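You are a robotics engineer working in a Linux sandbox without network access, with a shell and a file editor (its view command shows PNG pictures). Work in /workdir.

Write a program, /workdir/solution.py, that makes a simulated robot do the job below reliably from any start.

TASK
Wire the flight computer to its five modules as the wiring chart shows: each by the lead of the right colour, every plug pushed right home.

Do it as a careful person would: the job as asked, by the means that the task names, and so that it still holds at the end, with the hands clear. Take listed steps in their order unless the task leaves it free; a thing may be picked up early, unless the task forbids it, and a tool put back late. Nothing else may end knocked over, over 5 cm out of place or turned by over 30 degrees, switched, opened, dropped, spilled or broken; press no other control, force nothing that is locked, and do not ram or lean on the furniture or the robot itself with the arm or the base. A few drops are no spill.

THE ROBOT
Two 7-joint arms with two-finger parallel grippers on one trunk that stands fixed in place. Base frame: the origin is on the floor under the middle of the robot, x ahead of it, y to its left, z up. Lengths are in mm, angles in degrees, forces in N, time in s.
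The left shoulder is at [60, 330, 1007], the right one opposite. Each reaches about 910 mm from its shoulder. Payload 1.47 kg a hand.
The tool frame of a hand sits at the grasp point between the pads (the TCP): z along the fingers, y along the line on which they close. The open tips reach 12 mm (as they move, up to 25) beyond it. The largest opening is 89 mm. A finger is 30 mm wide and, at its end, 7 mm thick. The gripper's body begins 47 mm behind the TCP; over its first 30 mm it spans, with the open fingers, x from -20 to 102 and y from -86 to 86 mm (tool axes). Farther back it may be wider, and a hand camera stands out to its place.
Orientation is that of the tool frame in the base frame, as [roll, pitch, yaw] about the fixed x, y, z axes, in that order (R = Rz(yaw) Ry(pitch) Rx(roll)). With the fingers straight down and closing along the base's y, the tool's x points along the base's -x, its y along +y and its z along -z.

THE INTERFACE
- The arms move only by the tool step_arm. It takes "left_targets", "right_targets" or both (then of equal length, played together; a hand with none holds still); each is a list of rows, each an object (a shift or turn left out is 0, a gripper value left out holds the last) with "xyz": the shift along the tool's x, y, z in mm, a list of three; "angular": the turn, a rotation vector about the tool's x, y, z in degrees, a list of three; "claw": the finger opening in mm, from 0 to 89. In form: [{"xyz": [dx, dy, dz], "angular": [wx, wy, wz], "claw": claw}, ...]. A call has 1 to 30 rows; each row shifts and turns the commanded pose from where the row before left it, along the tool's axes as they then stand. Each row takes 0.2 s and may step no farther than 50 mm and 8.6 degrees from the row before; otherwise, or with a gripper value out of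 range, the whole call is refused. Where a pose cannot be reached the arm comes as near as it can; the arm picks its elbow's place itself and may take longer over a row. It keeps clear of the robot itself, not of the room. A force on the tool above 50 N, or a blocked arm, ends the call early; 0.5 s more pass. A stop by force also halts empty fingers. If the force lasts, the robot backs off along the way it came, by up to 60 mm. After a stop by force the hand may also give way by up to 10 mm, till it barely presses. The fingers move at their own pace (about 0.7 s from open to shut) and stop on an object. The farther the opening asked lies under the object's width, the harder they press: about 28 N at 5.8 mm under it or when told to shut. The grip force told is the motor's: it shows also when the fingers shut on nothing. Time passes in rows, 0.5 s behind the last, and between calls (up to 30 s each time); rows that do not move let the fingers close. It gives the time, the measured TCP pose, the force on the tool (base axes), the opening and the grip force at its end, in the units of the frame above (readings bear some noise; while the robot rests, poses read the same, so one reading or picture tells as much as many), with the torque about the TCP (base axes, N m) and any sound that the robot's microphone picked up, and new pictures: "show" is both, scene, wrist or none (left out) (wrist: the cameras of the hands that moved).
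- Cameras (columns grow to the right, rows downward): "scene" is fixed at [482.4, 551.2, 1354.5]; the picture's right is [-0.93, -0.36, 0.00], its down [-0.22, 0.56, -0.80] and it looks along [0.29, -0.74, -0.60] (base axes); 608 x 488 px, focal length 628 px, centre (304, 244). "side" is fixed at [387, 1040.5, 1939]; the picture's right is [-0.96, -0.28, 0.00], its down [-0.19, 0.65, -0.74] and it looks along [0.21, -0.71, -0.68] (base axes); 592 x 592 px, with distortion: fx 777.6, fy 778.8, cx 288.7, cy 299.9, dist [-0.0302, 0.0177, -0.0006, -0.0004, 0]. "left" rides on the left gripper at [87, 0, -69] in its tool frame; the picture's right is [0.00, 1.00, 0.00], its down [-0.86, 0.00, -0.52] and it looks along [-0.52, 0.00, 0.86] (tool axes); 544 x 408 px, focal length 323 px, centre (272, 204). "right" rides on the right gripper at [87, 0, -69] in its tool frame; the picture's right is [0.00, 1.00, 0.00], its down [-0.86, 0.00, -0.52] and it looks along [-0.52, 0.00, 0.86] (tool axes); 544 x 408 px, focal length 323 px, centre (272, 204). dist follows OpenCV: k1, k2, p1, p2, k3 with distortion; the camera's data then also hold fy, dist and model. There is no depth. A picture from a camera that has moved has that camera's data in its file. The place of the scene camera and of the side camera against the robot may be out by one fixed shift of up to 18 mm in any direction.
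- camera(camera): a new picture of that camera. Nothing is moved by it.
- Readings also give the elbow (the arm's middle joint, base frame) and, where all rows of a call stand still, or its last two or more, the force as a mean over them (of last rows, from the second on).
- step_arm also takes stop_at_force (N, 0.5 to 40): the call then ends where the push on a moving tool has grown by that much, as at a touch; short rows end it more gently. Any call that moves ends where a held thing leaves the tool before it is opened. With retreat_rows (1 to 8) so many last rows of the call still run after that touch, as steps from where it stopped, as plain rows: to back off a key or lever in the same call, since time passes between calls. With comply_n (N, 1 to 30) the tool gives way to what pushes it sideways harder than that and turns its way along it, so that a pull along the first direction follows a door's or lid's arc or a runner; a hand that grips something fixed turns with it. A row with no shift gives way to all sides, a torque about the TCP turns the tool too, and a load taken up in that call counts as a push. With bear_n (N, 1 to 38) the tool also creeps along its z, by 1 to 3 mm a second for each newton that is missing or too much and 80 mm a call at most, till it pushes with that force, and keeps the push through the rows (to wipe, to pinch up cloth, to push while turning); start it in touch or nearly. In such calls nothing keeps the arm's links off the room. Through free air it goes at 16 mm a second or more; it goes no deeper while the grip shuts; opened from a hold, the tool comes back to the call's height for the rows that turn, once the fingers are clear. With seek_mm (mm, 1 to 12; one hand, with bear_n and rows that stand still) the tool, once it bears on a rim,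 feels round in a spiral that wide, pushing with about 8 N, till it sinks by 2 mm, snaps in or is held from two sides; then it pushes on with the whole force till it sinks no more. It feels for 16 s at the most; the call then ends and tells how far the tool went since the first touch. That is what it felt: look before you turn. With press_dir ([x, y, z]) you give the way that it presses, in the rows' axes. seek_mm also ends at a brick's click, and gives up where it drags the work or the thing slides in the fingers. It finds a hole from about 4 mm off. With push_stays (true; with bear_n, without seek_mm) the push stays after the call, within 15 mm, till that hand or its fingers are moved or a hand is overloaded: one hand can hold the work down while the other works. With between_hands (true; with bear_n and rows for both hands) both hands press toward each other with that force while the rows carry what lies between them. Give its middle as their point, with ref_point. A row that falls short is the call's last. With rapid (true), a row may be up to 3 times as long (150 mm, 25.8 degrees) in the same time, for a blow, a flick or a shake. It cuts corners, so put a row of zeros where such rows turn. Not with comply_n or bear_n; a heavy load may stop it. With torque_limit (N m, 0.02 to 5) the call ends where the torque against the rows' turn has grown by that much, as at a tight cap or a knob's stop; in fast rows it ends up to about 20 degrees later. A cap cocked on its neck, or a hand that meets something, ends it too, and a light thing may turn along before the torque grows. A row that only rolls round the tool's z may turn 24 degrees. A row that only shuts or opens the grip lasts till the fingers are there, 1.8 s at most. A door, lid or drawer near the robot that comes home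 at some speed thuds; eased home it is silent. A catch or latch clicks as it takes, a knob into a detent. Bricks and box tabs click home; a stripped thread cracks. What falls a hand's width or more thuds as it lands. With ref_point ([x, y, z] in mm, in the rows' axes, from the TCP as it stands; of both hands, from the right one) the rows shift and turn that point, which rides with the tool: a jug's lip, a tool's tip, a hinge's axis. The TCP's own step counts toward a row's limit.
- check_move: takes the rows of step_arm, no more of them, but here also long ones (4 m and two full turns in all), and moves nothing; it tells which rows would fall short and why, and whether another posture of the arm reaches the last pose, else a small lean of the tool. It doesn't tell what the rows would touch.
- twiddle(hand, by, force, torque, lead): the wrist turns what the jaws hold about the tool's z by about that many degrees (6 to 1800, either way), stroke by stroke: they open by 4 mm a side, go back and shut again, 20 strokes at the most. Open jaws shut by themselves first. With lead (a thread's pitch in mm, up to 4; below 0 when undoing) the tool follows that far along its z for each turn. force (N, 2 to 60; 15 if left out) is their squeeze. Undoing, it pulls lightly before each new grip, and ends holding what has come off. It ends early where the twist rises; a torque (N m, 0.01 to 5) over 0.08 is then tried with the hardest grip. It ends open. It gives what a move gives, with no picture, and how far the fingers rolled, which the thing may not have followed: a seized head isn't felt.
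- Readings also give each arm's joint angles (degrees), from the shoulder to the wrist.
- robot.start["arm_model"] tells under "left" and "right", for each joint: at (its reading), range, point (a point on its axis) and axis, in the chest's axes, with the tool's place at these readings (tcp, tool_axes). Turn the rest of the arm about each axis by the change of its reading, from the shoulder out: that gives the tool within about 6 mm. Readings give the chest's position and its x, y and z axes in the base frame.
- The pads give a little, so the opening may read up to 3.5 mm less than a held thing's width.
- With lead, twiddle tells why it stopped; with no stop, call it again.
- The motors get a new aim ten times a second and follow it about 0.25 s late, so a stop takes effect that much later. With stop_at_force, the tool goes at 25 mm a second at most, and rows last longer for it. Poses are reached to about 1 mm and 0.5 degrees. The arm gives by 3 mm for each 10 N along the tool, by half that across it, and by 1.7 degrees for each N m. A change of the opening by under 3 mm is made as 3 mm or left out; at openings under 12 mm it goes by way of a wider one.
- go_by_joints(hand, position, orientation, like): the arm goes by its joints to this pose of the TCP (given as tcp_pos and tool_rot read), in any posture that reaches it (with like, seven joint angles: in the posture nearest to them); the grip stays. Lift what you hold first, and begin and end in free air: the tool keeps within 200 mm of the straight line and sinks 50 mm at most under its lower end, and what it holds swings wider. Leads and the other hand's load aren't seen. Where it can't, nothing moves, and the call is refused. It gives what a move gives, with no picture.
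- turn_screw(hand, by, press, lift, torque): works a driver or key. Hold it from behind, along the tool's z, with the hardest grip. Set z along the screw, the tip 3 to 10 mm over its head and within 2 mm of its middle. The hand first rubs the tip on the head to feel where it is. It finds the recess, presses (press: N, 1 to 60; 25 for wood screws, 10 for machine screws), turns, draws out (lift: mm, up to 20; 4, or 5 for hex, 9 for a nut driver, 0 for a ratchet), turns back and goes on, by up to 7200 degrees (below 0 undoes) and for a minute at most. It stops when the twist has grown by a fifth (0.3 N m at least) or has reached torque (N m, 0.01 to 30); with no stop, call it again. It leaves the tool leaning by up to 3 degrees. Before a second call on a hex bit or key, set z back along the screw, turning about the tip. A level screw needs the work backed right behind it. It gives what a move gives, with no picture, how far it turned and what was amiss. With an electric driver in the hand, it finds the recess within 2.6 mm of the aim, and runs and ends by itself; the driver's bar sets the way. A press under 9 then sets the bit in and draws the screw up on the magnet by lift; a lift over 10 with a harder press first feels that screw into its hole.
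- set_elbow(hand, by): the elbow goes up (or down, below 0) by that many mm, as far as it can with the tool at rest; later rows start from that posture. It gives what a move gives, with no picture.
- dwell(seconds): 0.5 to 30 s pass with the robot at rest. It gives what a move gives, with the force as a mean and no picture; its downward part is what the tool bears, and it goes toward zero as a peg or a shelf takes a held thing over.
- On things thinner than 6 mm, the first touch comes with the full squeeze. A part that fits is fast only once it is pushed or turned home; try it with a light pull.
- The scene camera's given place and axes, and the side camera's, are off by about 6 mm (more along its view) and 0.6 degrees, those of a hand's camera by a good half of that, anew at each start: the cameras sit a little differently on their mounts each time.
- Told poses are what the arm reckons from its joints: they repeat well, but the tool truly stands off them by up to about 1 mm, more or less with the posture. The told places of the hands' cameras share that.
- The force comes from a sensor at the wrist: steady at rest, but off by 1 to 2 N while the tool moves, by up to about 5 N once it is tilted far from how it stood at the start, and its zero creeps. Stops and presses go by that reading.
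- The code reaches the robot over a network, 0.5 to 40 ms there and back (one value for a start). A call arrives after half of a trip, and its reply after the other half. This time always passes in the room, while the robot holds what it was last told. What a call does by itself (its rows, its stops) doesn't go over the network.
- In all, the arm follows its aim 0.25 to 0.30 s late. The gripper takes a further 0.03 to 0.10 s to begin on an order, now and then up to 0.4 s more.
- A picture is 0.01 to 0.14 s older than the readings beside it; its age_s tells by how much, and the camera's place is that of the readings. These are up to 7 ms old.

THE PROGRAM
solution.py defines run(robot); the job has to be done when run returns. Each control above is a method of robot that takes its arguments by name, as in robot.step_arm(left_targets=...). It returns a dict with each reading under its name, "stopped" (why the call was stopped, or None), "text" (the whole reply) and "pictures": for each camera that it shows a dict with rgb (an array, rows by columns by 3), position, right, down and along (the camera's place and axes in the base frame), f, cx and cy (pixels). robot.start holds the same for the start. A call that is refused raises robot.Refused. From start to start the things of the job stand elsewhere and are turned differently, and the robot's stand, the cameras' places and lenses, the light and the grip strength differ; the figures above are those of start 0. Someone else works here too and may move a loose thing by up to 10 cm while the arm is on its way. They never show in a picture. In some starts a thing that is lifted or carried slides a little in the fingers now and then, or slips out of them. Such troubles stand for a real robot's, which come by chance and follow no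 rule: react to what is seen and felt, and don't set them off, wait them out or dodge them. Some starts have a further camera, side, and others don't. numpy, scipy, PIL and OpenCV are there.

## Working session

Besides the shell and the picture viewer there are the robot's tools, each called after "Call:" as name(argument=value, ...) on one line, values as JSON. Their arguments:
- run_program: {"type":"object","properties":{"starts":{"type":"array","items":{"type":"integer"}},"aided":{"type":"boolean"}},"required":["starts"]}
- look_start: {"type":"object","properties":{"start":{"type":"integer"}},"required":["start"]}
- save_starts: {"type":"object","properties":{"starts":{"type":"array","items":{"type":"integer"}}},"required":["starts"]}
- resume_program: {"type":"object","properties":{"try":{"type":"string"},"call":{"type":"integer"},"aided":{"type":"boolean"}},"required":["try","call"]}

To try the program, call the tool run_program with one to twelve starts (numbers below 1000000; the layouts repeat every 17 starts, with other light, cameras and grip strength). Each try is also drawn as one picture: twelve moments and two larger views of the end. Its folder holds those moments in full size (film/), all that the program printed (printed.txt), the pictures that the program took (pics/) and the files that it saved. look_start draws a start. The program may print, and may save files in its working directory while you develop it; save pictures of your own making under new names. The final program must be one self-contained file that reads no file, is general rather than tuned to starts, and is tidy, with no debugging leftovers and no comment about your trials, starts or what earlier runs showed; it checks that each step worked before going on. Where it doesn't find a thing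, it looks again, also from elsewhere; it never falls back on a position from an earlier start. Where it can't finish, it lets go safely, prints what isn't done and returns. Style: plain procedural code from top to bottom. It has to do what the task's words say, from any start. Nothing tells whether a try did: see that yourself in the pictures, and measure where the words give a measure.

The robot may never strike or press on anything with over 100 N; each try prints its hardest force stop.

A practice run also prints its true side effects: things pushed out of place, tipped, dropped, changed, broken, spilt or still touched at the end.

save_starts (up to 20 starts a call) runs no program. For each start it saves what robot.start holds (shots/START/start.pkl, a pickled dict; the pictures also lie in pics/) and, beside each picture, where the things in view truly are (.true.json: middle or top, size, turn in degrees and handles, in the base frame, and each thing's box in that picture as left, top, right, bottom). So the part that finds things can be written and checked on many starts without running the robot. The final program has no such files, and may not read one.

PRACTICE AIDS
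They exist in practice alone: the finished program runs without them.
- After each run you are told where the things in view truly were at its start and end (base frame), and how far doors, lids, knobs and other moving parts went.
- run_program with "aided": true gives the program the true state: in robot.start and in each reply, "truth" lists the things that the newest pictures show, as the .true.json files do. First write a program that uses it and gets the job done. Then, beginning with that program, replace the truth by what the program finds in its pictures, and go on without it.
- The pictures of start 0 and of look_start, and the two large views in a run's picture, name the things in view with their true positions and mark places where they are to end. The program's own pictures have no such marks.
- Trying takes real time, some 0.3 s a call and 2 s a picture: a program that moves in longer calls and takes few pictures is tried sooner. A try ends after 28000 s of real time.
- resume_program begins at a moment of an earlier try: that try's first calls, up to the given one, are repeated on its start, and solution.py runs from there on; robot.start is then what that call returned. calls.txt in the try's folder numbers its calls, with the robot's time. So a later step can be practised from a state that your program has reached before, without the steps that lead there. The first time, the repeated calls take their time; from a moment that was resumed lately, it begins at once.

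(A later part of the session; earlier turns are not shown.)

```bash
cd /workdir; cat src/c_see.py src/d_row.py
```

```text
# ---------------------------------------------------------------- the hand cameras

# The outline of one open finger in the tool frame, as seen from the camera.
FINGER_EDGES = np.array([
    [[15, 53.3, -22], [15, 53.3, -9]], [[15, 52.3, -3], [15, 52.3, 10]], [[15, 51, 11.5], [15, 47.5, 11.5]],
    [[10, 44.4, 11], [-10, 44.4, 11]], [[-14, 44.4, 7], [-14, 44.4, -22]]])
MOUNTS = {hand: np.zeros(4) for hand in HANDS}      # each camera's shift on its mount, and its roll


def snapshot(robot, hand):
    picture = call(robot, "camera", camera=hand)["pictures"][hand]
    return dict(picture, hand=hand, tool=pose(hand), opening=opening(hand))


def project(view, points):
    """Picture positions of points, as column + 1j * row."""
    (tcp, R), mount = view["tool"], MOUNTS[view["hand"]]
    d = np.asarray(points, float) - tcp - R @ (CAMERA + mount[:3])
    spot = (d @ view["right"] + 1j * (d @ view["down"])) / np.maximum(d @ view["along"], 1)
    return spot * view["f"] * np.exp(-1j * np.radians(mount[3])) + view["cx"] + 1j * view["cy"]


def sight_line(view, spot):
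    """The camera's place, and the direction in which it sees a picture position."""
    (tcp, R), mount = view["tool"], MOUNTS[view["hand"]]
    w = (spot - view["cx"] - 1j * view["cy"]) * np.exp(1j * np.radians(mount[3])) / view["f"]
    way = view["along"] + np.multiply.outer(w.real, view["right"]) + np.multiply.outer(w.imag, view["down"])
    return tcp + R @ (CAMERA + mount[:3]), unit(way)


def at_height(view, spot, z):
    eye, way = sight_line(view, spot)
    return eye + way * (z - eye[2]) / np.minimum(way[..., 2:], -1e-3)


def crossing(lines):
    """The point nearest to all sight lines, and how far it lies off the farthest of them."""
    across = [np.eye(3) - np.outer(way, way) for _, way in lines]
    point = np.linalg.lstsq(sum(across), sum(M @ eye for M, (eye, _) in zip(across, lines)), rcond=None)[0]
    return point, max(np.linalg.norm(M @ (point - eye)) for M, (eye, _) in zip(across, lines))


def sample(image, spots):
    return ndimage.map_coordinates(image, [spots.imag, spots.real], order=1, mode="nearest")


def calibrate(views):
    """Find how a camera sits on its mount from the outline of its own open fingers."""
    grey = np.mean([np.sqrt(np.minimum(view["rgb"].max(2), 130).astype(np.float32)) for view in views], 0)
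    edges = np.concatenate([FINGER_EDGES, FINGER_EDGES[:, ::-1] * (1, -1, 1)])
    points = np.linspace(edges[:, 0], edges[:, 1], 10, axis=1) - CAMERA
    axes, view = turn(Y, -CAMERA_TILT) @ np.column_stack([Y, -X, Z]), views[0]

    def contrast(mounts, image, gap):
        d = (points - mounts[:, None, None, :3]) @ axes
        spots = (d[..., 0] + 1j * d[..., 1]) / d[..., 2] * np.exp(-1j * np.radians(mounts[:, 3, None, None]))
        spots = spots * view["f"] + view["cx"] + 1j * view["cy"]
        out = 1j * gap * np.exp(1j * np.angle(spots[..., -1:] - spots[..., :1]))
        return (sample(image, spots + out) - sample(image, spots - out)).mean((1, 2))

    rough, fine = (cv2.GaussianBlur(grey, (0, 0), blur) for blur in (2.2, 0.8))
    mount, _ = search(lambda m: contrast(m, rough, 3), np.zeros(4), (3.5, 3.5, 3.5, 0.3), 6, 600)
    MOUNTS[view["hand"]], _ = search(lambda m: contrast(m, fine, 1), mount, (0.5, 0.5, 0.5, 0.2), 10, 100)


def unhidden(view):
    """The pixels that the hand's own fingers do not cover."""
    mask, (tcp, R), inner = np.ones(view["rgb"].shape[:2], np.uint8), view["tool"], view["opening"] / 2 - 1
    end = 13 + (FINGER_END - 11) * (1 - (view["opening"] / 89) ** 2)
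    for side in (-1, 1):
        for outer, z0, z1 in ((13, -30, 0), (45, -60, -32)):
            corners = np.array(list(itertools.product((-16, 17), (inner, inner + outer), (end + z0, end + z1))))
            spots = project(view, tcp + corners * (1, side, 1) @ R.T)
            cv2.fillConvexPoly(mask, cv2.convexHull(np.int32(np.column_stack([spots.real, spots.imag]))), 0)
    return mask


def flatten(view, image, points):
    """The image as it shows on a grid of points."""
    spots = project(view, points).astype(np.complex64)
    return cv2.remap(image, spots.real.copy(), spots.imag.copy(), cv2.INTER_LINEAR)


def plan_grid(xs, ys, z):
    return np.stack(np.broadcast_arrays(xs[:, None], ys, z), -1)


# ---------------------------------------------------------------- colours

# log(red / green) and log(blue / green) of each colour, over those of the bench top.
TINTS = {"white": (-0.10, 0.18), "yellow": (0.07, -0.80), "green": (-0.83, -0.28),
         "blue": (-0.51, 0.78), "red": (1.00, 0.20)}
BENCH_TONE = {}     # the bench top's colour in each camera


def tones(view):
    """Per pixel: the two tints and the lightness, all against the bench top."""
    logs = np.log(cv2.GaussianBlur(view["rgb"].astype(np.float32), (0, 0), 0.5) + 6)
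    mix = np.float32([[1, 0, 1 / 3], [-1, -1, 1 / 3], [0, 1, 1 / 3]])
    return logs @ mix - BENCH_TONE.get(view["hand"], 0)


def learn_bench_tone(view):
    grid = plan_grid(np.arange(640.0, 860, 4), np.arange(-400.0, 100, 4), BENCH_HEIGHT)
    seen = flatten(view, unhidden(view), grid) > 0
    BENCH_TONE[view["hand"]] = np.median(flatten(view, tones(view), grid)[seen], 0)


def colour_index(tone):
    """Which of the tints each tone is nearest to."""
    return np.linalg.norm(tone[..., None, :2] - np.float32(list(TINTS.values())), axis=-1).argmin(-1)


# ---------------------------------------------------------------- the sockets

def socket_marks(view, xs, ys):
    """How much each place on the plane of the modules' tops looks like a mark on a plain surface."""
    grid = plan_grid(xs, ys, BENCH_HEIGHT + MODULE_HEIGHT)
    grey = cv2.GaussianBlur(flatten(view, np.log(view["rgb"].max(2) + np.float32(15)), grid), (0, 0), 0.8)
    edge = np.hypot(*np.gradient(grey))
    inner, gap, outer = (cv2.boxFilter(edge, -1, size, normalize=False) for size in ((11, 15), (17, 19), (35, 23)))
    marks = cv2.GaussianBlur((inner / 165) / ((outer - gap) / 482 + 0.004), (0, 0), 1.5)
    return marks * cv2.erode(flatten(view, unhidden(view), grid), np.ones((25, 37), np.uint8))


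def rough_sockets(views):
    """The ten strongest marks that lie on one line across the bench, from left to right."""
    xs, ys = np.arange(480.0, 700), np.arange(-620.0, 400)
    marks = np.max([socket_marks(view, xs, ys) for view in views], 0)
    rows, columns = np.nonzero((marks == ndimage.maximum_filter(marks, (21, 61))) & (marks > 4))
    found = np.column_stack([xs[rows], ys[columns], np.full(len(rows), BENCH_HEIGHT + MODULE_HEIGHT)])
    strength, best = marks[rows, columns], []
    for a, b in itertools.combinations(found, 2):
        if abs(a[1] - b[1]) > 150:
            near = np.nonzero(np.abs((found - a) @ unit(np.cross(b - a, Z))) < 6)[0]
            best = max(best, near[np.argsort(-strength[near])[:10]], key=lambda picks: strength[picks].sum())
    if len(best) < 10:
        raise Trouble("the ten sockets are not in sight")
    return sorted(found[best], key=lambda point: -point[1])


def socket_outline(mouth):
    """A filter that answers to the edge of a socket with this mouth, at 5 px a mm."""
    x, y = np.abs(np.mgrid[-45:46, -45:46] / 5)
    long, short = np.array(mouth) / 2
    outside = np.hypot(x, y) - long if long == short else np.maximum(x - long, y - short)
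    edge = outside * np.exp(-(outside / 0.7) ** 2)
    return np.float32(np.where(edge > 0, edge / edge[edge > 0].sum(), -edge / edge[edge < 0].sum()))


def sight_socket(view, near, mouth):
    """The sight line to a socket with this mouth near a point, and how clearly it shows."""
    offsets = np.arange(-17, 17.1, 0.2)
    grid = plan_grid(near[0] + offsets, near[1] + offsets, near[2])
    if not flatten(view, unhidden(view), grid).all():
        return None, 0
    grey = flatten(view, view["rgb"].max(2) + np.float32(15), grid)
    answer = np.abs(cv2.matchTemplate(grey / grey.mean(), socket_outline(mouth), cv2.TM_CCORR))
    row, column = np.unravel_index(answer.argmax(), answer.shape)
    return sight_line(view, project(view, grid[row + 45, column + 45])), answer.max()


def measure_sockets(rough, wide_views, close_views):
    """Each socket's kind, its place as either hand finds it, and the tone of the box that it is in."""
    sockets, heights = [], {hand: [] for hand in HANDS}
    for near in rough:
        views = [view for view in close_views if abs(view["tool"][0][1] - near[1]) < 115]
        sights = {mouth: [sight_socket(view, near, mouth) for view in views] for mouth in MOUTHS}
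        mouth = max(MOUTHS, key=lambda mouth: sum(clear for _, clear in sights[mouth]))
        lines = {hand: [line for view, (line, clear) in zip(views, sights[mouth])
                        if clear > 0.07 and view["hand"] == hand] for hand in HANDS}
        if not any(lines.values()):
            raise Trouble(f"no socket shows near {np.round(near)}")
        for hand in HANDS:
            if len(lines[hand]) > 1 and crossing(lines[hand])[1] < 1.5:
                heights[hand].append(crossing(lines[hand])[0][2])
        view = min(wide_views, key=lambda view: abs(view["tool"][0][1] - near[1]))
        beside = plan_grid(near[0] + np.arange(-8.0, 9, 2), near[1] + np.array([-14.0, -11, 11, 14]), near[2])
        tone = np.median(flatten(view, tones(view), beside), (0, 1))
        sockets.append({"kind": MOUTHS[mouth], "lines": lines, "tone": tone})
    if min(map(len, heights.values())) < 2:
        raise Trouble("the sockets' height is unclear")
    for socket in sockets:
        for hand, lines in socket.pop("lines").items():
            if lines:
                socket[hand] = np.median([eye + way * (np.median(heights[hand]) - eye[2]) / way[2]
                                          for eye, way in lines], 0)
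        socket["at"] = np.mean([socket[hand] for hand in HANDS if hand in socket], 0)
    return sockets


def sort_sockets(sockets):
    """The computer's five sockets from left to right, and the modules' sockets by the module's colour."""
    first = min(range(6), key=lambda i: sockets[i]["at"][1] - sockets[i + 4]["at"][1])
    computer, modules = sockets[first:first + 5], {}
    grey = np.median([socket["tone"][2] for socket in computer])
    for socket in sockets[:first] + sockets[first + 5:]:
        colour = list(TINTS)[colour_index(socket["tone"])]
        modules["black" if colour == "white" and socket["tone"][2] < grey - 0.3 else colour] = socket
    if len(modules) < 5:
        raise Trouble("the five modules cannot be told apart")
    return computer, modules


# ---------------------------------------------------------------- the chart

def read_chart(view, module_colours):
    """The chart's rows from the top down: the colour of the lead, and that of the module it runs to."""
    ys, zs = np.mean(BENCH["row_y"]) + np.arange(300.0, -400, -1), BENCH["table"] + np.arange(400.0, 35, -1)
    grid = np.stack(np.broadcast_arrays(BENCH["wall"], ys, zs[:, None]), -1)
    tone, seen = flatten(view, tones(view), grid), flatten(view, unhidden(view), grid) > 0
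    coloured = seen & (np.linalg.norm(tone[..., :2] - TINTS["white"], axis=2) > 0.4)
    masks = {name: coloured & (colour_index(tone) == i) for i, name in enumerate(TINTS) if name != "white"}
    masks["black"] = seen & ~coloured & (tone[..., 2] < np.percentile(tone[seen][:, 2], 70) - 0.75)
    depth = ndimage.median_filter(coloured.sum(0), 25) / max(np.percentile(coloured.sum(0), 95), 1)
    columns = (np.abs(depth - 0.3) < 0.2, 5, TINTS), (depth > 0.6, 27, module_colours)
    found = [{}, {}]
    for heights, (column, thickness, names) in zip(found, columns):
        for name in set(names) - {"white"}:
            cover = ndimage.uniform_filter1d(masks[name][:, column].sum(1) / max(column.sum(), 1), thickness)
            if cover.max() < 0.4:
                raise Trouble(f"nothing {name} shows on the chart")
            heights[name] = cover.argmax()
    marks = sorted([*found[0].values(), *found[1].values()])
    rows = np.array([mark for mark, before in zip(marks, [-99] + marks) if mark - before > 16])
    leads, modules = ({np.abs(rows - mark).argmin(): name for name, mark in heights.items()} for heights in found)
    if len(rows) != 5 or len(leads) != 4 or len(modules) != 4:
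        raise Trouble("the chart's five rows are unclear")
    return [(leads.get(row, "white"), modules.get(row, "white")) for row in range(5)]


def note_bench(computer, modules):
    """Keep the measures of the bench, and the boxes that stand on it with their colours."""
    places = np.array(sorted((socket["at"] for socket in [*computer, *modules.values()]), key=lambda at: at[1]))
    ahead, (row_x, _, top) = unit(np.cross((places[-1] - places[0]) * (1, 1, 0), Z)), places.mean(0)
    BENCH.update(row_x=row_x, row_y=(places[0, 1], places[-1, 1]), top=top, table=top - MODULE_HEIGHT,
                 wall=row_x + BENCH_DEPTH, axes=frame(ahead, Z), boxes=[], spans=[],
                 x=(row_x - 85, row_x + 295), y=(places[0, 1] - 250, places[-1, 1] + 55))
    for shade, socket in [("grey", computer[2]), *modules.items()]:
        width = computer[0]["at"][1] - computer[4]["at"][1] + 44 if shade == "grey" else 54
        for length, height, inset in ((66, MODULE_HEIGHT + 1, 0), (96, 4, 16)):
            middle = socket["at"] - 6 * ahead + (height / 2 - MODULE_HEIGHT) * Z
            BENCH["boxes"].append((shade, middle, np.array([length, width - inset, height])))


def ground(points):
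    """The height of the bench, or of what stands fixed on it, under each point."""
    heights = np.full(points.shape[:-1], BENCH["table"])
    for _, middle, size in BENCH["boxes"]:
        inside = (np.abs((points - middle) @ BENCH["axes"]) < size / 2 + 2)[..., :2].all(-1)
        heights[inside] = np.maximum(heights[inside], middle[2] + size[2] / 2)
    return heights
```

```bash
cd /workdir; cat src/e_plug.py src/g_job.py src/x_dev.py
```

```text
# ---------------------------------------------------------------- the plugs

# How far towards its full tint a pixel is that lies on the very edge of a plug.
EDGE_SHARE = {"white": 0.42, "yellow": 0.5, "green": 0.38, "blue": 0.45, "red": 0.38}


def box_corners(middle, size, axes=np.eye(3)):
    return middle + (np.array(list(itertools.product((-0.5, 0.5), repeat=3))) * size) @ axes.T


def paint(image, view, corners, value):
    """Fill the outline that a convex thing has in the picture."""
    if ((corners - sight_line(view, 0j)[0]) @ view["along"]).min() > 10:
        spots = project(view, corners)
        cv2.fillConvexPoly(image, cv2.convexHull(np.int32(np.column_stack([spots.real, spots.imag]).round())), value)


def beyond_bench(view):
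    if "beyond" not in view:
        rows, columns = np.indices(view["rgb"].shape[:2])
        x, y, _ = np.moveaxis(at_height(view, columns + 1j * rows, BENCH["table"]), -1, 0)
        view["beyond"] = np.uint8((x != np.clip(x, *BENCH["x"])) | (y != np.clip(y, *BENCH["y"])))
    return view["beyond"]


def colour_score(view, colour):
    """Per pixel: 1 where it shows this colour of lead, -1 where it does not, 0 where that cannot be told."""
    tone, tint = tones(view), np.float32(TINTS[colour])
    along, across = (tone[..., :2] @ axis / (tint @ tint) for axis in (tint, tint[::-1] * np.float32([1, -1])))
    score = np.clip((along - EDGE_SHARE[colour]) * 4, -1, 1)
    if colour == "white":
        foreign = (np.linalg.norm(tone[..., :2] - tint, axis=2) > 0.22) | (tone[..., 2] < -0.7)
    else:
        foreign = np.abs(across) > 0.15 + 0.3 * np.abs(along)
    score = np.where(foreign, np.minimum(score, -0.4), score)
    blind = beyond_bench(view).copy()
    for shade, middle, size in BENCH["boxes"]:
        if shade == colour or (colour == "white" and shade != "yellow"):
            paint(blind, view, box_corners(middle, size, BENCH["axes"]), 1)
    score[(blind > 0) & (score > -0.5) | (unhidden(view) == 0)] = 0
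    return np.float32(score)


def blurred(view, score, near, blur):
    """The score smoothed by that many mm at the distance of a point."""
    depth = max((near - sight_line(view, 0j)[0]) @ view["along"], 40)
    return cv2.GaussianBlur(score, (0, 0), blur * view["f"] / depth)


def outline_score(views, scores, lead, middles, axes, spacing):
    """The area in mm2 of the lead's colour, less that of others, that plugs in these poses cover in a picture."""
    size, total = np.array(lead["body"]) - (0.8, 0.8, 0), 0        # a little less for the rounded edges
    lines = [((np.arange(n) + 0.5) / n - 0.5) * length for length in size for n in [int(np.ceil(length / spacing))]]
    stubs = [((0, 0, 1.5 + 3 * i), 3 * width) for i, width in enumerate((7, 6.5, 5.5, 5, 4, 3, 2))]
    if lead["colour"] == "white":       # bare metal has the tint of white
        stubs += [((0, y, -z), 9) for y in (-3, 0, 3) for z in np.arange(1.5, lead["tip"], 3)]
    stub, stub_area = np.array([point for point, _ in stubs], float), np.array([area for _, area in stubs])
    for view, score in zip(views, scores):
        to_eye = np.einsum("nij,ni->nj", axes, unit(sight_line(view, 0j)[0] - middles))
        points, areas = [], []
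        for k in range(3):
            face = np.array(list(itertools.product(*(lines[:k] + [[size[k] / 2]] + lines[k + 1:]))))
            points.append(face * np.where(to_eye < 0, -1, 1)[:, None])
            areas.append(np.repeat(np.abs(to_eye[:, k, None]) * size.prod() / size[k] / len(face), len(face), 1))
        slope = np.hypot(to_eye[:, 0], to_eye[:, 1])[:, None]
        in_sight = np.clip((np.abs(stub[:, 2]) * slope - size[0] / 2 * np.abs(to_eye[:, 2:])) / 3 + 0.5, 0, 1)
        points.append(np.broadcast_to(stub + np.sign(stub) * size / 2 * Z, (len(axes), *stub.shape)))
        areas.append(stub_area * slope * in_sight)
        spots = middles[:, None] + np.concatenate(points, 1) @ axes.transpose(0, 2, 1)
        total = total + (flatten(view, score, spots) * np.concatenate(areas, 1)).sum(1)
    return total / len(views)


def refine_plug(views, scores, lead, middle, axes, spread, blur, rounds=8, count=120):
    """Shift and turn a plug's body, by about spread (mm, tilt, roll), until it fits the pictures best."""
    smooth = [blurred(view, score, middle, blur) for view, score in zip(views, scores)]

    def moved(change):
        middles = middle + change[..., :3]
        turned = axes @ Rotation.from_rotvec(change[..., 3:], degrees=True).as_matrix()
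        lowest = middles[..., 2:] - np.abs(turned[..., 2, :]) @ (np.array(lead["body"])[:, None] / 2)
        return middles + np.maximum(BENCH["table"] - 0.5 - lowest, 0) * Z, turned

    change, fit = search(lambda change: outline_score(views, smooth, lead, *moved(change), 2.2 * blur),
                         np.zeros(6), np.repeat(spread, (3, 2, 1)), rounds, count)
    return *moved(change), fit


def likely_places(views, scores, xs, ys, zs):
    """Where something as thick as a plug shows in all the pictures, the clearest place first."""
    grid = np.array([plan_grid(xs, ys, z) for z in zs])
    seen = [flatten(view, blurred(view, score, grid[0].mean((0, 1)), 4), grid.reshape(-1, len(ys), 3))
            for view, score in zip(views, scores)]
    lift = grid[..., 2] - ground(grid[0])
    votes = np.sum(seen, 0).reshape(lift.shape) - np.where(lift < 3, 9, np.minimum(lift / 150, 0.5))
    peaks = np.nonzero((votes == ndimage.maximum_filter(votes, (15, 9, 9))) & (votes > 0.2))
    return grid[peaks][np.argsort(-votes[peaks])]


def shown_share(views, scores, lead, middle, axes):
    """From 1 where the pictures show a plug in this pose down to -1 where they show none."""
    shown, told, whole = (outline_score(views, [part(score) for score in scores], lead, middle[None], axes[None], 2)[0]
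                          for part in (np.copy, np.abs, np.ones_like))
    return shown / max(told, 0.6 * whole)


def fit_plug(views, scores, lead, near):
    """The pose of the plug at this rough place."""
    tails = np.array([turn(Z, yaw) @ turn(Y, -rise) @ X for rise in (-30, 0, 30, 60) for yaw in range(0, 360, 20)])
    tries = [(near + shift * tail, frame(Z, tail)) for tail in tails for shift in (-6, 0, 6)]
    smooth = [blurred(view, score, near, 2) for view, score in zip(views, scores)]
    middle, axes = tries[outline_score(views, smooth, lead, *map(np.array, zip(*tries)), 4).argmax()]
    fits = [refine_plug(views, scores, lead, middle, axes @ flip, (3, 12, 25), 1.6, 6)
            for flip in (np.eye(3), turn(X, 180))]
    middle, axes, _ = max(fits, key=lambda fit: fit[2])
    fits = [refine_plug(views, scores, lead, middle, axes @ turn(Z, roll), (0.8, 4, 12), 0.9)
            for roll in range(0, 90 if lead["kind"] == "round" else 180, 45)]
    return max(fits, key=lambda fit: fit[2])[:2]


def loose_plugs(views, lead, xs, ys, most):
    """The poses of the lead's plugs that the pictures show in this part of the bench."""
    scores, plugs = [colour_score(view, lead["colour"]) for view in views], []
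    for near in likely_places(views, scores, xs, ys, BENCH["table"] + np.arange(6, 100, 4))[:most + 2]:
        if len(plugs) < most and all(np.linalg.norm(near - middle) > 15 for middle, _ in plugs):
            plug = fit_plug(views, scores, lead, near)
            if shown_share(views, scores, lead, *plug) > 0.3:
                plugs.append(plug)
    return plugs


def hanging_plug(views, lead, near, axes):
    """The pose of the plug that hangs near this point, and is likely to be turned like these axes."""
    scores, offsets = [colour_score(view, lead["colour"]) for view in views], np.arange(-60, 61, 2.5)
    for place in likely_places(views, scores, *(near[:, None] + offsets))[:2]:
        middle, upright, _ = refine_plug(views, scores, lead, place, axes, (3, 4, 5), 1.6)
        fits = {roll: refine_plug(views, scores, lead, middle, upright @ turn(Z, roll), (0.8, 3, 10), 0.9)
                for roll in ((0, 45) if lead["kind"] == "round" else (0, 45, 90, -45))}
        plug = fits[max(fits, key=lambda roll: fits[roll][2] * (1.03 if roll == 0 else 1))][:2]
        if shown_share(views, scores, lead, *plug) > 0.4:
            return plug
    raise Trouble("no plug is seen hanging")


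def cord_pieces(views, lead, anchors):
    """Straight pieces of the lead's cord a little way from these plugs, each as a pose with z leading away."""
    scores = [blurred(view, colour_score(view, lead["colour"]), anchors[0], 0.6) for view in views]
    rays, bends, heights = (part.ravel() for part in np.meshgrid(np.radians(np.arange(0, 360, 1.5)),
                                                                 np.radians(np.arange(-48, 49, 8)), (1.7, 4, 7)))
    outward, along = (np.column_stack([np.cos(angle), np.sin(angle), 0 * angle]) for angle in (rays, rays + bends))
    pieces = []
    for anchor, distance in itertools.product(anchors, (45, 65, 85)):
        middles = (anchor + distance * outward) * (1, 1, 0) + np.outer(BENCH["table"] + heights, Z)
        line = middles[:, None] + np.arange(-15, 16, 3)[:, None] * along[:, None]
        on, left, right = (np.min([flatten(view, score, line + side * np.cross(Z, along)[:, None])
                                   for view, score in zip(views, scores)], 0).mean(1) for side in (0, 4.5, -4.5))
        best = (on - np.maximum(left, right)).argmax()
        if on[best] > 0.2:
            pieces.append((middles[best], frame(-Z, along[best])))
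    return pieces


def clutter(views, points, colours=tuple(TINTS)):
    """At which of the points some picture shows a lead with one of these colours, and none shows that it is free."""
    for view in views:
        if colours not in view:
            view[colours] = cv2.dilate(np.max([colour_score(view, colour) for colour in colours], 0), np.ones((3, 3)))
    shown = np.array([flatten(view, view[colours], points) for view in views])
    return (shown.min(0) > -0.2) & (shown.max(0) > 0.3)

# ---------------------------------------------------------------- the job

def look_from(robot, hand, eye, pitch, yaw=0.0):
    travel(robot, hand, *viewpoint(eye, pitch, yaw))
    return snapshot(robot, hand)


def survey_bench(robot):
    """Find the sockets and read the chart; the leads, each with its colour, kind and two sockets."""
    views = {hand: [] for hand in HANDS}
    for hand in sorted(HANDS, key=lambda hand: abs(pose(hand)[0][1])):
        park(robot, hand)
    for hand in HANDS:
        views[hand].append(look_from(robot, hand, (770, SIDE[hand] * 160 - 100, BENCH_HEIGHT + 320), -CAMERA_TILT))
        calibrate(views[hand])
        learn_bench_tone(views[hand][0])
    wide = [views[hand][0] for hand in HANDS]
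    rough = rough_sockets(wide)
    park(robot, "right")
    for hand, ends in (("left", (0, 5)), ("right", (3, 9))):
        first, last = (SIDE[hand] * max(SIDE[hand] * y, -120) for y in (rough[ends[0]][1] - 20, rough[ends[1]][1] + 20))
        for y in np.linspace(first, last, 4):
            views[hand].append(look_from(robot, hand, (rough[4][0] + 87, y, rough[4][2] + 150), -CAMERA_TILT))
        calibrate(views[hand])
        if hand == "left":
            park(robot, hand)
    computer, modules = sort_sockets(measure_sockets(rough, wide, views["left"][1:] + views["right"][1:]))
    note_bench(computer, modules)
    chart = read_chart(look_from(robot, "right", (BENCH["row_x"] + 20, np.mean(BENCH["row_y"]) - 100,
                                                  BENCH["table"] + 410), 42, 10), modules)
    if any(socket["kind"] != modules[module]["kind"] for socket, (_, module) in zip(computer, chart)):
        raise Trouble("the chart joins sockets of different kinds")
    return [dict(KINDS[socket["kind"]], kind=socket["kind"], colour=colour, sockets=[modules[module], socket],
                 helper="left" if modules[module]["at"][1] < socket["at"][1] else "right", done=[], tried=[])
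            for socket, (colour, module) in zip(computer, chart)]



def look_over_bench(robot):
    """Pictures of the whole bench from above."""
    views = []
    for hand in HANDS:
        park(robot, OTHER[hand])
        set_claw(robot, hand, 89)
        eye = BENCH["row_x"] + 90, np.mean(BENCH["row_y"]) + SIDE[hand] * 150, BENCH["table"] + 390
        views.append(look_from(robot, hand, eye, 0))
    return views


def find_lead(robot, lead):
    """The poses of the lead's loose plugs and of pieces of its cord, and the close pictures that show them."""
    lead["overview"] = look_over_bench(robot)
    plugs = loose_plugs(lead["overview"], lead, np.arange(*BENCH["x"], 3), np.arange(*BENCH["y"], 3), 2)
    if not plugs:
        raise Trouble("no loose plug is in sight")
    plugs = plugs[::-1] if len(lead["tried"]) % 2 else plugs
    near = np.mean([middle for middle, _ in plugs if np.linalg.norm(middle - plugs[0][0]) < 80], 0)
    hand = "left" if near[1] > -60 else "right"
    park(robot, OTHER[hand])
    views = [look_from(robot, hand, (near[0] - 25, near[1] + offset, BENCH["table"] + 275), 0) for offset in (-90, 90)]
    plugs = loose_plugs(views, lead, near[0] + np.arange(-60, 61, 2.5), near[1] + np.arange(-70, 71, 2.5), len(plugs))
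    for m, A in plugs: print(f'   seen {m} tail {A[:, 2].round(2).tolist()} thin {A[:, 0].round(2).tolist()}', truth_error(lead, m, A))  #DBG
    return plugs, cord_pieces(views, lead, [middle for middle, _ in plugs] or [near]), views


def work_on(robot, lead):
    """Take the next step with this lead, going by what is plugged in and what the hands hold."""
    helper, plugger = lead["helper"], OTHER[lead["helper"]]
    if lead["done"] and holds(plugger) == "rear":
        plug_in(robot, lead, lead["sockets"][1])
    elif lead["done"] and holds(plugger):
        pass_plug(robot, plugger, lead)
    elif lead["done"] and holds(helper) == "front":
        pass_plug(robot, helper, lead)
    elif lead["done"]:
        if helper in HELD:
            let_go(robot, helper)
            park(robot, helper)
        unplug(robot, lead)
    elif not HELD:
        pick_up(robot, lead, *find_lead(robot, lead))
    elif (holds(helper), holds(plugger)) == ("front", None):
        take_hanging(robot, lead)
    elif (holds(helper), holds(plugger)) == ("front", "rear"):
        plug_in(robot, lead, lead["sockets"][0])
    elif len(HELD) == 2:
        give_up_plug(robot, lead)
    else:
        lay_down(robot, helper if helper in HELD else plugger, lead)


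def clear_idle_hands(robot):
    for hand in HANDS:
        if hand not in HELD and pose(hand)[0][0] > BENCH["row_x"] - 150:
            let_go(robot, hand)
            rise(robot, hand)
            park(robot, hand)


def wire_lead(robot, lead):
    failures = 0
    for _ in range(14):
        print(f"{NOW['time']:.0f}s call {CALLS[0]} pic {_N[0]} {lead['colour']} done {len(lead['done'])} L {holds('left')} R {holds('right')}")  #DBG
        try:
            work_on(robot, lead)
            check_holds(lead)
            failures = 0
        except Trouble as trouble:
            print(f"{lead['colour']} lead: {trouble}")
            check_holds(lead)
            clear_idle_hands(robot)
            failures += 1
            for hold in HELD.values() if failures > 2 else ():
                hold["use"] = "carry"
        if len(lead["done"]) == 2:
            BENCH["spans"].append([socket["at"][1] for socket in lead["done"]])
            return True
    return False


def run(robot):
    NOW.update(robot.start)
    load_arms(robot.start)
    leads = survey_bench(robot)
    for lead in sorted(leads, key=lambda lead: abs(lead["sockets"][0]["at"][1] - lead["sockets"][1]["at"][1])):
        if not wire_lead(robot, lead):
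            return
    look_over_bench(robot)
    park(robot, "right")
    report(robot)  #DBG


import pickle, builtins
_N=[0]; _snapshot=snapshot; CALLS=[0]; _call=call; TRUTH=[]
def call(robot,control,**a):
    r=_call(robot,control,**a); CALLS[0]+=1
    heard=[l for l in r['text'].split('\n') if l.startswith('heard')]
    if heard and 'snap' not in heard[0]: print('   !!',CALLS[0],heard)
    if r['stopped'] and 'it sank' not in r['stopped']: print('   !! stopped',CALLS[0],control,r['stopped'][:110])
    return r
def snapshot(robot,hand):
    v=_snapshot(robot,hand); d=dict(v); d['S']={k:w for k,w in NOW.items() if k not in('text','arm_model')}; d['mounts']=dict(MOUNTS)
    d['ctx']=dict(BENCH={k:(list(w) if k=='boxes' else w) for k,w in BENCH.items() if k!='views'},BENCH_TONE=dict(BENCH_TONE),HELD=dict(HELD)); d['call']=CALLS[0]
    pickle.dump(d,open(f'p{_N[0]:03d}_{hand}.pkl','wb')); _N[0]+=1
    TRUTH[:]=NOW.get('truth',[])
    return v
def truth_error(lead,m,A):
    T=[t for t in TRUTH if t['name']==lead['colour']+' plug']
    if not T: return ''
    t=min(T,key=lambda t:np.linalg.norm(t['centre']-m)); tip={'red':10}.get(lead['colour'],lead['tip'])
    e=m-t['centre']-A[:,2]*(tip+13.5-(tip+38)/2)
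    return f"err {e} tilt {t.get('tilt')} yaw {t.get('yaw')} z {t.get('foot_top_z')}"
_SAID=set(); _log=open('log.txt','w')
def print(*a):
    builtins.print(*a,file=_log,flush=True)
    if not str(a[0]).startswith('  ') and 's call' not in str(a[0]) and str(a[0])[:50] not in _SAID: _SAID.add(str(a[0])[:50]); builtins.print(str(a[0])[:70])
np.set_printoptions(precision=1,suppress=True,linewidth=200)

def report(robot):
    call(robot,'camera',camera='scene')
    print('  END',[(t['name'][0],t['centre'],t.get('tilt')) for t in NOW.get('truth',[]) if 'plug' in t['name']])

def in_hand(robot,hand,lead,eye=None):
    snapshot(robot,eye or hand)
    m,A=gripped_plug(pose(hand),HELD[hand]['grip'])
    T=[t for t in TRUTH if t['name']==lead['colour']+' plug']
    if not T: return
    t=min(T,key=lambda t:np.linalg.norm(t['centre']-m)); tip={'red':10}.get(lead['colour'],lead['tip'])
    e=t['centre']+A[:,2]*(tip+13.5-(tip+38)/2)-m
    print(f"   in {hand} pic {_N[0]-1} off(way,side,tail) {A.T@e} tilt {t.get('tilt')} wanted {np.degrees(np.arccos(abs(A[2,2]))):.0f}")
```

```bash
cd /workdir; cat src/f_hands.py
```

```text
# ---------------------------------------------------------------- gripping

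# A grip is three numbers: how far the fingers' middle lies behind the middle of the plug's body,
# how far the hand leans towards the cord, and how far the TCP stays short of the plug's axis.
# A plug is plugged in with the "rear" grip, across its thin side. It is held out to be taken
# that way with the "front" grip, across its wide side. Any other grip only serves to "carry" it.
GRIPS = {"front": (-19.5, 8.0, 14.0), "rear": (15.5, 26.0, 14.0)}
PICKS = [("front", -19.5, 0), ("front", -18.5, -12), ("front", -19.5, 12),
         ("carry", 0, 0), ("carry", -12, 0), ("carry", 12, 0), ("carry", 3, -15), ("carry", -3, 15),
         ("carry", 6, -30), ("carry", -6, 30)]
HELD = {}       # for each hand that holds a plug: what its grip is good for, and the grip


def grip_pose(plug, grip):
    """The tool pose for a grip that comes in along the x axis of the plug's pose."""
    (middle, axes), (behind, lean, depth) = plug, grip
    R = frame(axes[:, 2], axes @ turn(Y, lean) @ X)
    return middle + behind * axes[:, 2] - depth * R[:, 2], R


def gripped_plug(tool, grip):
    behind, lean, depth = grip
    axes = tool[1] @ turn(Y, lean) @ frame(Z, X)
    return tool[0] + depth * tool[1][:, 2] - behind * axes[:, 2], axes


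def backed_off(tool, distance):
    return tool[0] - distance * tool[1][:, 2], tool[1]


def finger_points(tool, sides, backs):
    """Points across both fingers, so far from the middle line and so far back from their ends."""
    local = [[(x, side * y, FINGER_END - back) for x in range(-15, 16, 3) for y in sides for side in (-1, 1)]
             for back in backs]
    return tool[0] + np.array(local) @ tool[1].T


def headroom(tool, gap):
    """How far the hand, opened to this gap, stays above the bench and what is fixed on it."""
    rim = HAND_BALLS[:, None, :3] + HAND_BALLS[:, None, 3:] * np.vstack([np.eye(3), -np.eye(3)])
    points = np.vstack([*finger_points(tool, (4, gap / 2 + 7), (0, 15)), *(tool[0] + rim @ tool[1].T)])
    return (points[:, 2] - ground(points)).min()


def rise(robot, hand, height=170):
    """Lift the hand straight up until it is above the cords."""
    if pose(hand)[0][2] < BENCH["top"] + height - 10:
        slide(robot, hand, np.array([*pose(hand)[0][:2], BENCH["top"] + height]))


def park(robot, hand):
    place = np.array([420, SIDE[hand] * 380, BENCH_HEIGHT + 310])
    if np.linalg.norm(pose(hand)[0] - place) > 20:
        travel(robot, hand, place, UPRIGHT, like=PARKED, stray=80)


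def advance(robot, hand, tool):
    """Move the last stretch, ready to stop at a touch."""
    slide(robot, hand, *tool, stop_at_force=12)
    settle(robot, hand, tool)


def let_go(robot, hand):
    HELD.pop(hand, None)
    set_claw(robot, hand, max(opening(hand), 24 + opening(hand) / 3))
    slide(robot, hand, *backed_off(pose(hand), 70))


def shut_on(robot, hand, use, grip):
    set_claw(robot, hand, 0)
    if opening(hand) < (2 if use == "carry" else 7):
        raise Trouble(f"the {hand} hand missed the lead")
    HELD[hand] = {"use": use, "grip": grip, "twist": 0}


def check_holds(lead):
    """Tell from the fingers' opening whether each hand still holds its plug, and holds it squarely."""
    for hand, hold in list(HELD.items()):
        if opening(hand) < 2:
            print(f"The {lead['colour']} lead has slipped out of the {hand} hand.")
            del HELD[hand]
        elif hold["use"] != "carry" and not -1.2 < opening(hand) - lead["body"][hold["use"] == "front"] < 1.0:
            print(f'   !! askew {hand} {hold["use"]} {opening(hand)}')  #DBG
            hold["use"] = "carry"


def holds(hand):
    return HELD[hand]["use"] if hand in HELD else None


def held_out(hand, place, yaw, slope):
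    """The pose of a plug that this hand holds at a place, its cord rising towards the other hand's side."""
    return np.asarray(place, float), turn(Z, -SIDE[hand] * yaw) @ turn(Y, -slope) @ frame(-Z, X)


def best_for_both(hand, options):
    """Of options (cost, this hand's pose, the other hand's pose), the best one's poses and postures."""
    costs, mine, others = zip(*options)
    (q, effort), (other_q, other_effort) = postures(hand, mine, PARKED), postures(OTHER[hand], others, PARKED)
    costs = costs + effort + other_effort + 3 * np.maximum(-arm_gap(hand, q, other_q), 0)
    best = costs.argmin()
    if not np.isfinite(costs[best]):
        raise Trouble("there is no place that both hands reach")
    print(f'   both #{best} cost {costs[best]:.0f} {hand} {mine[best][0]} {q[best].round()} other {others[best][0]} {other_q[best].round()}')  #DBG
    return mine[best], q[best], others[best], other_q[best]


# ---------------------------------------------------------------- picking a lead up

def ways_to_pick(lead, plugs, cords):
    """Grips that suit the lead's plugs, or pieces of its cord: cost, use, grip, pose, and the width to be held."""
    for (middle, axes), (use, behind, lean), swing in itertools.product(plugs, PICKS, (0, -8, 8, *range(30, 331, 30))):
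        plug = middle, frame(-Z + 0.05 * X, axes[:, 2]) @ turn(Z, swing)
        roll = np.degrees(np.arccos(min(abs(axes[:, 0] @ plug[1][:, 0]), 1)))
        askew = min(roll, 90 - roll) if lead["kind"] == "round" or use == "carry" else roll
        yield 0.6 * askew + (45 + abs(behind)) * (use == "carry"), use, (behind, lean), plug, lead["body"][1]
    for cord, lean in itertools.product(cords, (0, -10, -20)):
        yield 35, "carry", (0, lean), cord, CORD


def choose_pick(lead, plugs, cords, views):
    """The best way to take the lead: hand, use, grip, the pose of what is gripped, its width, the arm's posture."""
    options = {hand: [] for hand in HANDS}
    for cost, use, (behind, lean), plug, width in ways_to_pick(lead, plugs, cords):
        tool = grip_pose(plug, (behind, lean, 14))
        depths = (depth for depth in np.arange(14, 30 if width == CORD else 23.6, 0.5)
                  if headroom(backed_off(tool, depth - 14), width + 14) > 1.2)
        depth = next(depths, None) if tool[1][2, 2] < -0.25 else None
        if depth is not None:
            tool = backed_off(tool, depth - 14)
            fingers = finger_points(tool, width / 2 + np.arange(5, 17, 2), (2, 5, 8, *range(12, 70, 6)))
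            blocked = clutter(views + lead["overview"], fingers).mean(1)
            again = sum(np.linalg.norm(tool[0] - place) < 10 for place in lead["tried"])
            cost += (80 * np.tanh(40 * blocked[:3].max()) + 300 * blocked.max() + 15 * (1 + tool[1][2, 2])
                     + 5 * np.clip(depth - 20.5, 0, 4) + 0.4 * abs(lean) + 50 * again)
            for hand in HANDS if use == "carry" else [lead["helper"]]:
                options[hand].append((cost, tool, (hand, use, (behind, lean, depth), plug, width)))
    best, best_cost = None, np.inf
    for hand in HANDS:
        cheapest = sorted(options[hand], key=lambda option: option[0])[:100]
        qs, efforts = postures(hand, [tool for _, tool, _ in cheapest], PARKED) if cheapest else ([], [])
        for (cost, tool, choice), q, effort in zip(cheapest, qs, efforts):
            if cost + 0.3 * effort < best_cost and inverse(hand, *backed_off(tool, 60), q, 14)[1][0]:
                best, best_cost = (*choice, q), cost + 0.3 * effort
    if best is None:
        raise Trouble("the lead cannot be reached")
    print(f'   choice {best[0]} {best[1]} {np.array(best[2])} at {best[3][0]} width {best[4]} cost {best_cost:.0f} way {best[3][1][:, 0].round(2).tolist()} q {best[5].round()}')  #DBG
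    return best


def look_again(robot, hand, lead, views, plug):
    """One more picture from just before the plug; its pose, if it is still where it was."""
    views = views + [snapshot(robot, hand)] * 2
    scores = [colour_score(view, lead["colour"]) for view in views]
    middle, axes, _ = refine_plug(views, scores, lead, *plug, (1, 3, 15), 0.9)
    print(f'   relook {middle - plug[0]} tail {axes[:, 2].round(2).tolist()} share {shown_share(views[-1:], scores[-1:], lead, middle, axes):.2f}', truth_error(lead, middle, axes))  #DBG
    if shown_share(views[-1:], scores[-1:], lead, middle, axes) < 0.4:
        raise Trouble("the plug is no longer where it was")
    return middle, frame(plug[1][:, 0], axes[:, 2])


def pick_up(robot, lead, plugs, cords, views):
    """Take the lead off the bench, by a plug if that can be done."""
    hand, use, grip, plug, width, q = choose_pick(lead, plugs, cords, views)
    lead["tried"].append(grip_pose(plug, grip)[0])
    park(robot, OTHER[hand])
    set_claw(robot, hand, width + 14)
    travel(robot, hand, *backed_off(grip_pose(plug, grip), 60), like=q)
    tool = grip_pose(plug if width == CORD else look_again(robot, hand, lead, views, plug), grip)
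    short = next(d for d in np.arange(-1.5, 200, 0.25) if headroom(backed_off(tool, d), opening(hand)) > 1.2)
    if short > 4:
        raise Trouble("there is no room for the fingers")
    advance(robot, hand, backed_off(tool, short))
    if width == CORD:
        step(robot, hand, [{"xyz": [0, 0, 0.8]}] * 4, stop_at_force=3)
    shut_on(robot, hand, use, (*grip[:2], grip[2] + short))
    print(f'   shut {opening(hand)} F {force(hand)}')  #DBG
    slide(robot, hand, pose(hand)[0] + (-15, 0, 110))
    in_hand(robot, hand, lead)  #DBG
    lead["tried"].clear()


def lift_lead(robot, hand, tool, q):
    """Draw the lead up off the bench, and take the hand to a pose high above it without setting it swinging."""
    for share in (0.8, 0.6, 0.4, 0.2, 0):
        above = tool[0] + share * np.minimum(pose(hand)[0] - tool[0], (50, np.inf, 0)) * (1, 1, 0.1)
        posture, reached = inverse(hand, above, tool[1], q, 20)
        if reached[0] and posture[0, 3] > 45:
            break
    travel(robot, hand, above, tool[1], like=posture[0])
    slide(robot, hand, *tool, pace=10)


def lay_down(robot, hand, lead):
    """Put the lead on a free part of the bench, its held end where the helping hand can pick it up well."""
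    others, options = tuple(colour for colour in TINTS if colour != lead["colour"]), []
    on_edge = lead["kind"] != "round" and abs(opening(hand) - lead["body"][0]) < 1.2
    patch = np.concatenate([plan_grid(np.arange(-60, 31, 3), np.arange(-36, 37, 3), z) for z in (3, 25, 50, 75)])
    for x, y, yaw in itertools.product((125, 150), range(-350, 300, 30), (0, 35)):
        place = np.array([BENCH["row_x"] + x, y, BENCH["table"]])
        middle, axes = held_out(hand, place + 30 * Z, yaw, 0)
        options.append((2000 * clutter(lead["overview"], place + patch, others).mean() + abs(y - np.mean(BENCH["row_y"])) / 40,
                        grip_pose((middle, axes @ turn(Z, SIDE[hand] * 50 * on_edge)), HELD[hand]["grip"]),
                        grip_pose((place - (40 * (opening(hand) < 7), 0, -6), axes), (-19.5, 0, 20))))
    costs, tools, picks = zip(*options)
    q, effort = postures(hand, tools, PARKED)
    best = (costs + 0.3 * effort + 0.3 * postures(lead["helper"], picks, PARKED)[1]).argmin()
    high = grip_pose(held_out(hand, (BENCH["row_x"] + 80, tools[best][0][1], BENCH["top"] + 430), 35, 50), HELD[hand]["grip"])
    print(f'   lay {hand} {tools[best][0]} cost {costs[best]:.0f} effort {effort[best]:.0f} edge {on_edge}')  #DBG
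    park(robot, OTHER[hand])
    lift_lead(robot, hand, high, postures(hand, [high], PARKED)[0][0])
    travel(robot, hand, tools[best][0] + 230 * Z - 30 * X, tools[best][1], like=q[best])
    slide(robot, hand, *tools[best], pace=12)
    let_go(robot, hand)
    rise(robot, hand)


# ---------------------------------------------------------------- from hand to hand

def plan_hang(lead):
    """Where the lead is held up so that its free plug can be taken: both hands' poses and postures."""
    hand, options = lead["helper"], []
    wish = lead["sockets"][0]["at"][1] + SIDE[hand] * 170
    for y, yaw, height in itertools.product(wish + np.arange(-40, 81, 40), range(-5, 116, 20), (150, 180)):
        hanging = np.array([BENCH["row_x"] + 75, y, BENCH["top"] + height])
        ahead = turn(Z, -SIDE[hand] * yaw) @ X
        tool = grip_pose(held_out(hand, hanging - HANG_AHEAD * ahead + HANG_DROP * Z, yaw, 55), HELD[hand]["grip"])
        for angle in range(90, 450, 90 if lead["kind"] == "round" else 180):
            way = turn(Z, HELD[hand]["twist"] + angle) @ ahead
            if way[0] > 0.4:
                cost = abs(y - wish) / 8 + abs(yaw - 75) / 3 + height / 6 + 30 * (1 - way[0]) + 40 * max(way @ ahead, 0)
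                options.append((cost, tool, grip_pose((hanging, frame(way, Z)), GRIPS["rear"])))
    return best_for_both(hand, options)


def still_picture(robot, hand, lead):
    """A picture taken once the hanging plug has stopped swinging."""
    view = snapshot(robot, hand)
    for _ in range(25):
        call(robot, "dwell", seconds=1.5)
        before, view = view, snapshot(robot, hand)
        moved = np.abs(colour_score(view, lead["colour"]) - colour_score(before, lead["colour"])) > 1.3
        print(f'   moved {moved.sum()}')  #DBG
        if moved.sum() < 40:
            break
    return view


def take_hanging(robot, lead):
    """Lift the lead with the helping hand, and take the plug that hangs from it with the other."""
    helper, hand = lead["helper"], OTHER[lead["helper"]]
    hold, hold_q, take, q = plan_hang(lead)
    (near, axes), R = gripped_plug(take, GRIPS["rear"]), take[1]
    if not is_at(helper, hold, 5, 5):
        park(robot, hand)
        lift_lead(robot, helper, hold, hold_q)
    set_claw(robot, hand, lead["body"][1] + 18)
    views = []
    for side in (1, -1):
        travel(robot, hand, near + axes @ (-115, side * SIDE[hand] * 70, 185) - R @ CAMERA, R, like=q)
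        views.append(snapshot(robot, hand) if views else still_picture(robot, hand, lead))
    middle, seen = hanging_plug(views, lead, near, axes @ turn(Z, 90))
    ways = [seen @ turn(Z, angle) @ Y for angle in range(0, 360, 90 if lead["kind"] == "round" else 180)]
    way = max(ways, key=lambda way: way @ axes[:, 0])
    twist = np.degrees(np.arctan2(way @ axes[:, 1], way @ axes[:, 0]))
    print(f'   hangs {middle} off {middle - near} tail {seen[:, 2].round(2).tolist()} twist {twist:.0f}', truth_error(lead, middle, seen))  #DBG
    if abs(twist) > 47:
        HELD[helper]["twist"] += twist
        raise Trouble("the hanging plug faces away")
    way = turn(Z, np.sign(twist) * max(abs(twist) - 10, 0)) @ axes[:, 0]
    travel(robot, hand, *backed_off(grip_pose((middle, frame(way, seen[:, 2])), GRIPS["rear"]), 60), like=q)
    middle, seen = look_again(robot, hand, lead, views, (middle, seen))
    advance(robot, hand, grip_pose((middle, frame(way, seen[:, 2])), GRIPS["rear"]))
    shut_on(robot, hand, "rear", GRIPS["rear"])
    print(f'   shut {opening(hand)} F {force(hand)}')  #DBG
    in_hand(robot, hand, lead)  #DBG
    travel(robot, hand, pose(hand)[0] + 10 * Z, R, like=q, stray=15)


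def plan_pass(lead, giver):
    """Where a plug is passed while the lead's other plug is in its module: both hands' poses and postures."""
    helper, module, options = lead["helper"], lead["sockets"][0]["at"], []
    grips = {hand: GRIPS["front" if hand == helper else "rear"] for hand in HANDS} | {giver: HELD[giver]["grip"]}
    for x, y, yaw, slope in itertools.product((45, 70), (190, 230), (55, 75), (40, 55)):
        middle, axes = held_out(helper, module + (x, SIDE[helper] * y, 165), yaw, slope)
        tools = {helper: grip_pose((middle, axes), grips[helper]),
                 OTHER[helper]: grip_pose((middle, axes @ turn(Z, SIDE[helper] * 90)), grips[OTHER[helper]])}
        options.append((-x / 4 - y / 4 - yaw / 2, tools[giver], tools[OTHER[giver]]))
    return best_for_both(giver, options)


def pass_plug(robot, giver, lead):
    """Let the other hand take the held plug by its free end, from a quarter turn further round."""
    taker, use = OTHER[giver], "rear" if giver == lead["helper"] else "front"
    give, give_q, take, take_q = plan_pass(lead, giver)
    if not is_at(giver, give, 5, 3):
        rise(robot, giver)
        travel(robot, giver, *give, like=give_q, stray=30)
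    off = pose(giver)[1] @ give[1].T
    take = pose(giver)[0] + off @ (take[0] - give[0]), off @ take[1]
    set_claw(robot, taker, 40)
    travel(robot, taker, *backed_off(take, 70), like=take_q)
    in_hand(robot, giver, lead, taker)  #DBG
    advance(robot, taker, take)
    shut_on(robot, taker, use, GRIPS[use])
    print(f'   taken {opening(taker)} {opening(giver)} F {force(taker)}')  #DBG
    let_go(robot, giver)
    in_hand(robot, taker, lead)  #DBG
    park(robot, giver)


# ---------------------------------------------------------------- plugging

def seated_grip(socket, hand):
    """The tool pose that holds a plug which is home in this socket."""
    return grip_pose((socket.get(hand, socket["at"]) + 13.5 * Z, BENCH["axes"]), GRIPS["rear"])


def plug_in(robot, lead, socket):
    """Bring the held plug over the socket, feel it in and push it home."""
    hand, helper = OTHER[lead["helper"]], lead["helper"]
    seat, R = seated_grip(socket, hand)
    start, ahead = seat + (lead["tip"] + 4) * Z, BENCH["axes"][:, 0]
    spanned = any(min(ys) < socket["at"][1] < max(ys) for ys in BENCH["spans"])
    side = -40 * ahead if spanned else 20 * ahead
    waiting = plan_pass(lead, helper)[0] if helper in HELD else None
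    for height, lift in ((110, 110), (20, 0)):
        slide_hands(robot, {hand: (start + side + height * Z, R)}
                    | ({helper: (waiting[0] + lift * Z, waiting[1])} if waiting else {}))
    slide(robot, hand, start + 12 * Z, R)
    check_holds(lead)
    if holds(hand) != "rear":
        raise Trouble("the plug has shifted in the fingers")
    advance(robot, hand, (start, R))
    in_hand(robot, hand, lead)  #DBG
    t0 = NOW['time']  #DBG
    reply = step(robot, hand, [{}] * 3, bear_n=25, seek_mm=4, press_dir=(R.T @ -Z).tolist())
    print(f"   insert {hand} snap {'snap' in reply['text']} {NOW['time'] - t0:.1f}s end {pose(hand)[0] - seat} turned {angle_between(pose(hand)[1], R):.1f} open {opening(hand)} F {force(hand)} q {joints(hand).round()}", [l[-22:] for l in reply['text'].split('\n') if 'went' in l])  #DBG
    if "snap" not in reply["text"]:
        HELD[hand]["use"] = "carry"
        slide(robot, hand, pose(hand)[0] + 45 * Z)
        raise Trouble("the plug did not snap in")
    lead["done"].append(socket)
    let_go(robot, hand)
    snapshot(robot, hand)  #DBG
    rise(robot, hand)


def give_up_plug(robot, lead):
    """With a plug in each hand, lower the one that was to be plugged in to the bench and let it go."""
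    hand, helper = OTHER[lead["helper"]], lead["helper"]
    if pose(helper)[0][2] < BENCH["top"] + 300:
        rise(robot, hand, 90)
        slide(robot, hand, np.array([BENCH["row_x"] + 70, *pose(hand)[0][1:]]))
    let_go(robot, hand)
    rise(robot, hand)
    park(robot, hand)


def unplug(robot, lead):
    """Take hold of the lead again by the plug that is in a socket, and draw that out."""
    hand = OTHER[lead["helper"]]
    tool = seated_grip(lead["done"][0], hand)
    q = postures(hand, [tool])[0][0]
    set_claw(robot, hand, lead["body"][0] + 14)
    travel(robot, hand, backed_off(tool, 70)[0] + 90 * Z, tool[1], like=q)
    slide(robot, hand, *backed_off(tool, 70))
    advance(robot, hand, tool)
    shut_on(robot, hand, "carry", GRIPS["rear"])
    slide(robot, hand, tool[0] + 25 * Z, pace=4)
    lead["done"].clear()
    rise(robot, hand)
```

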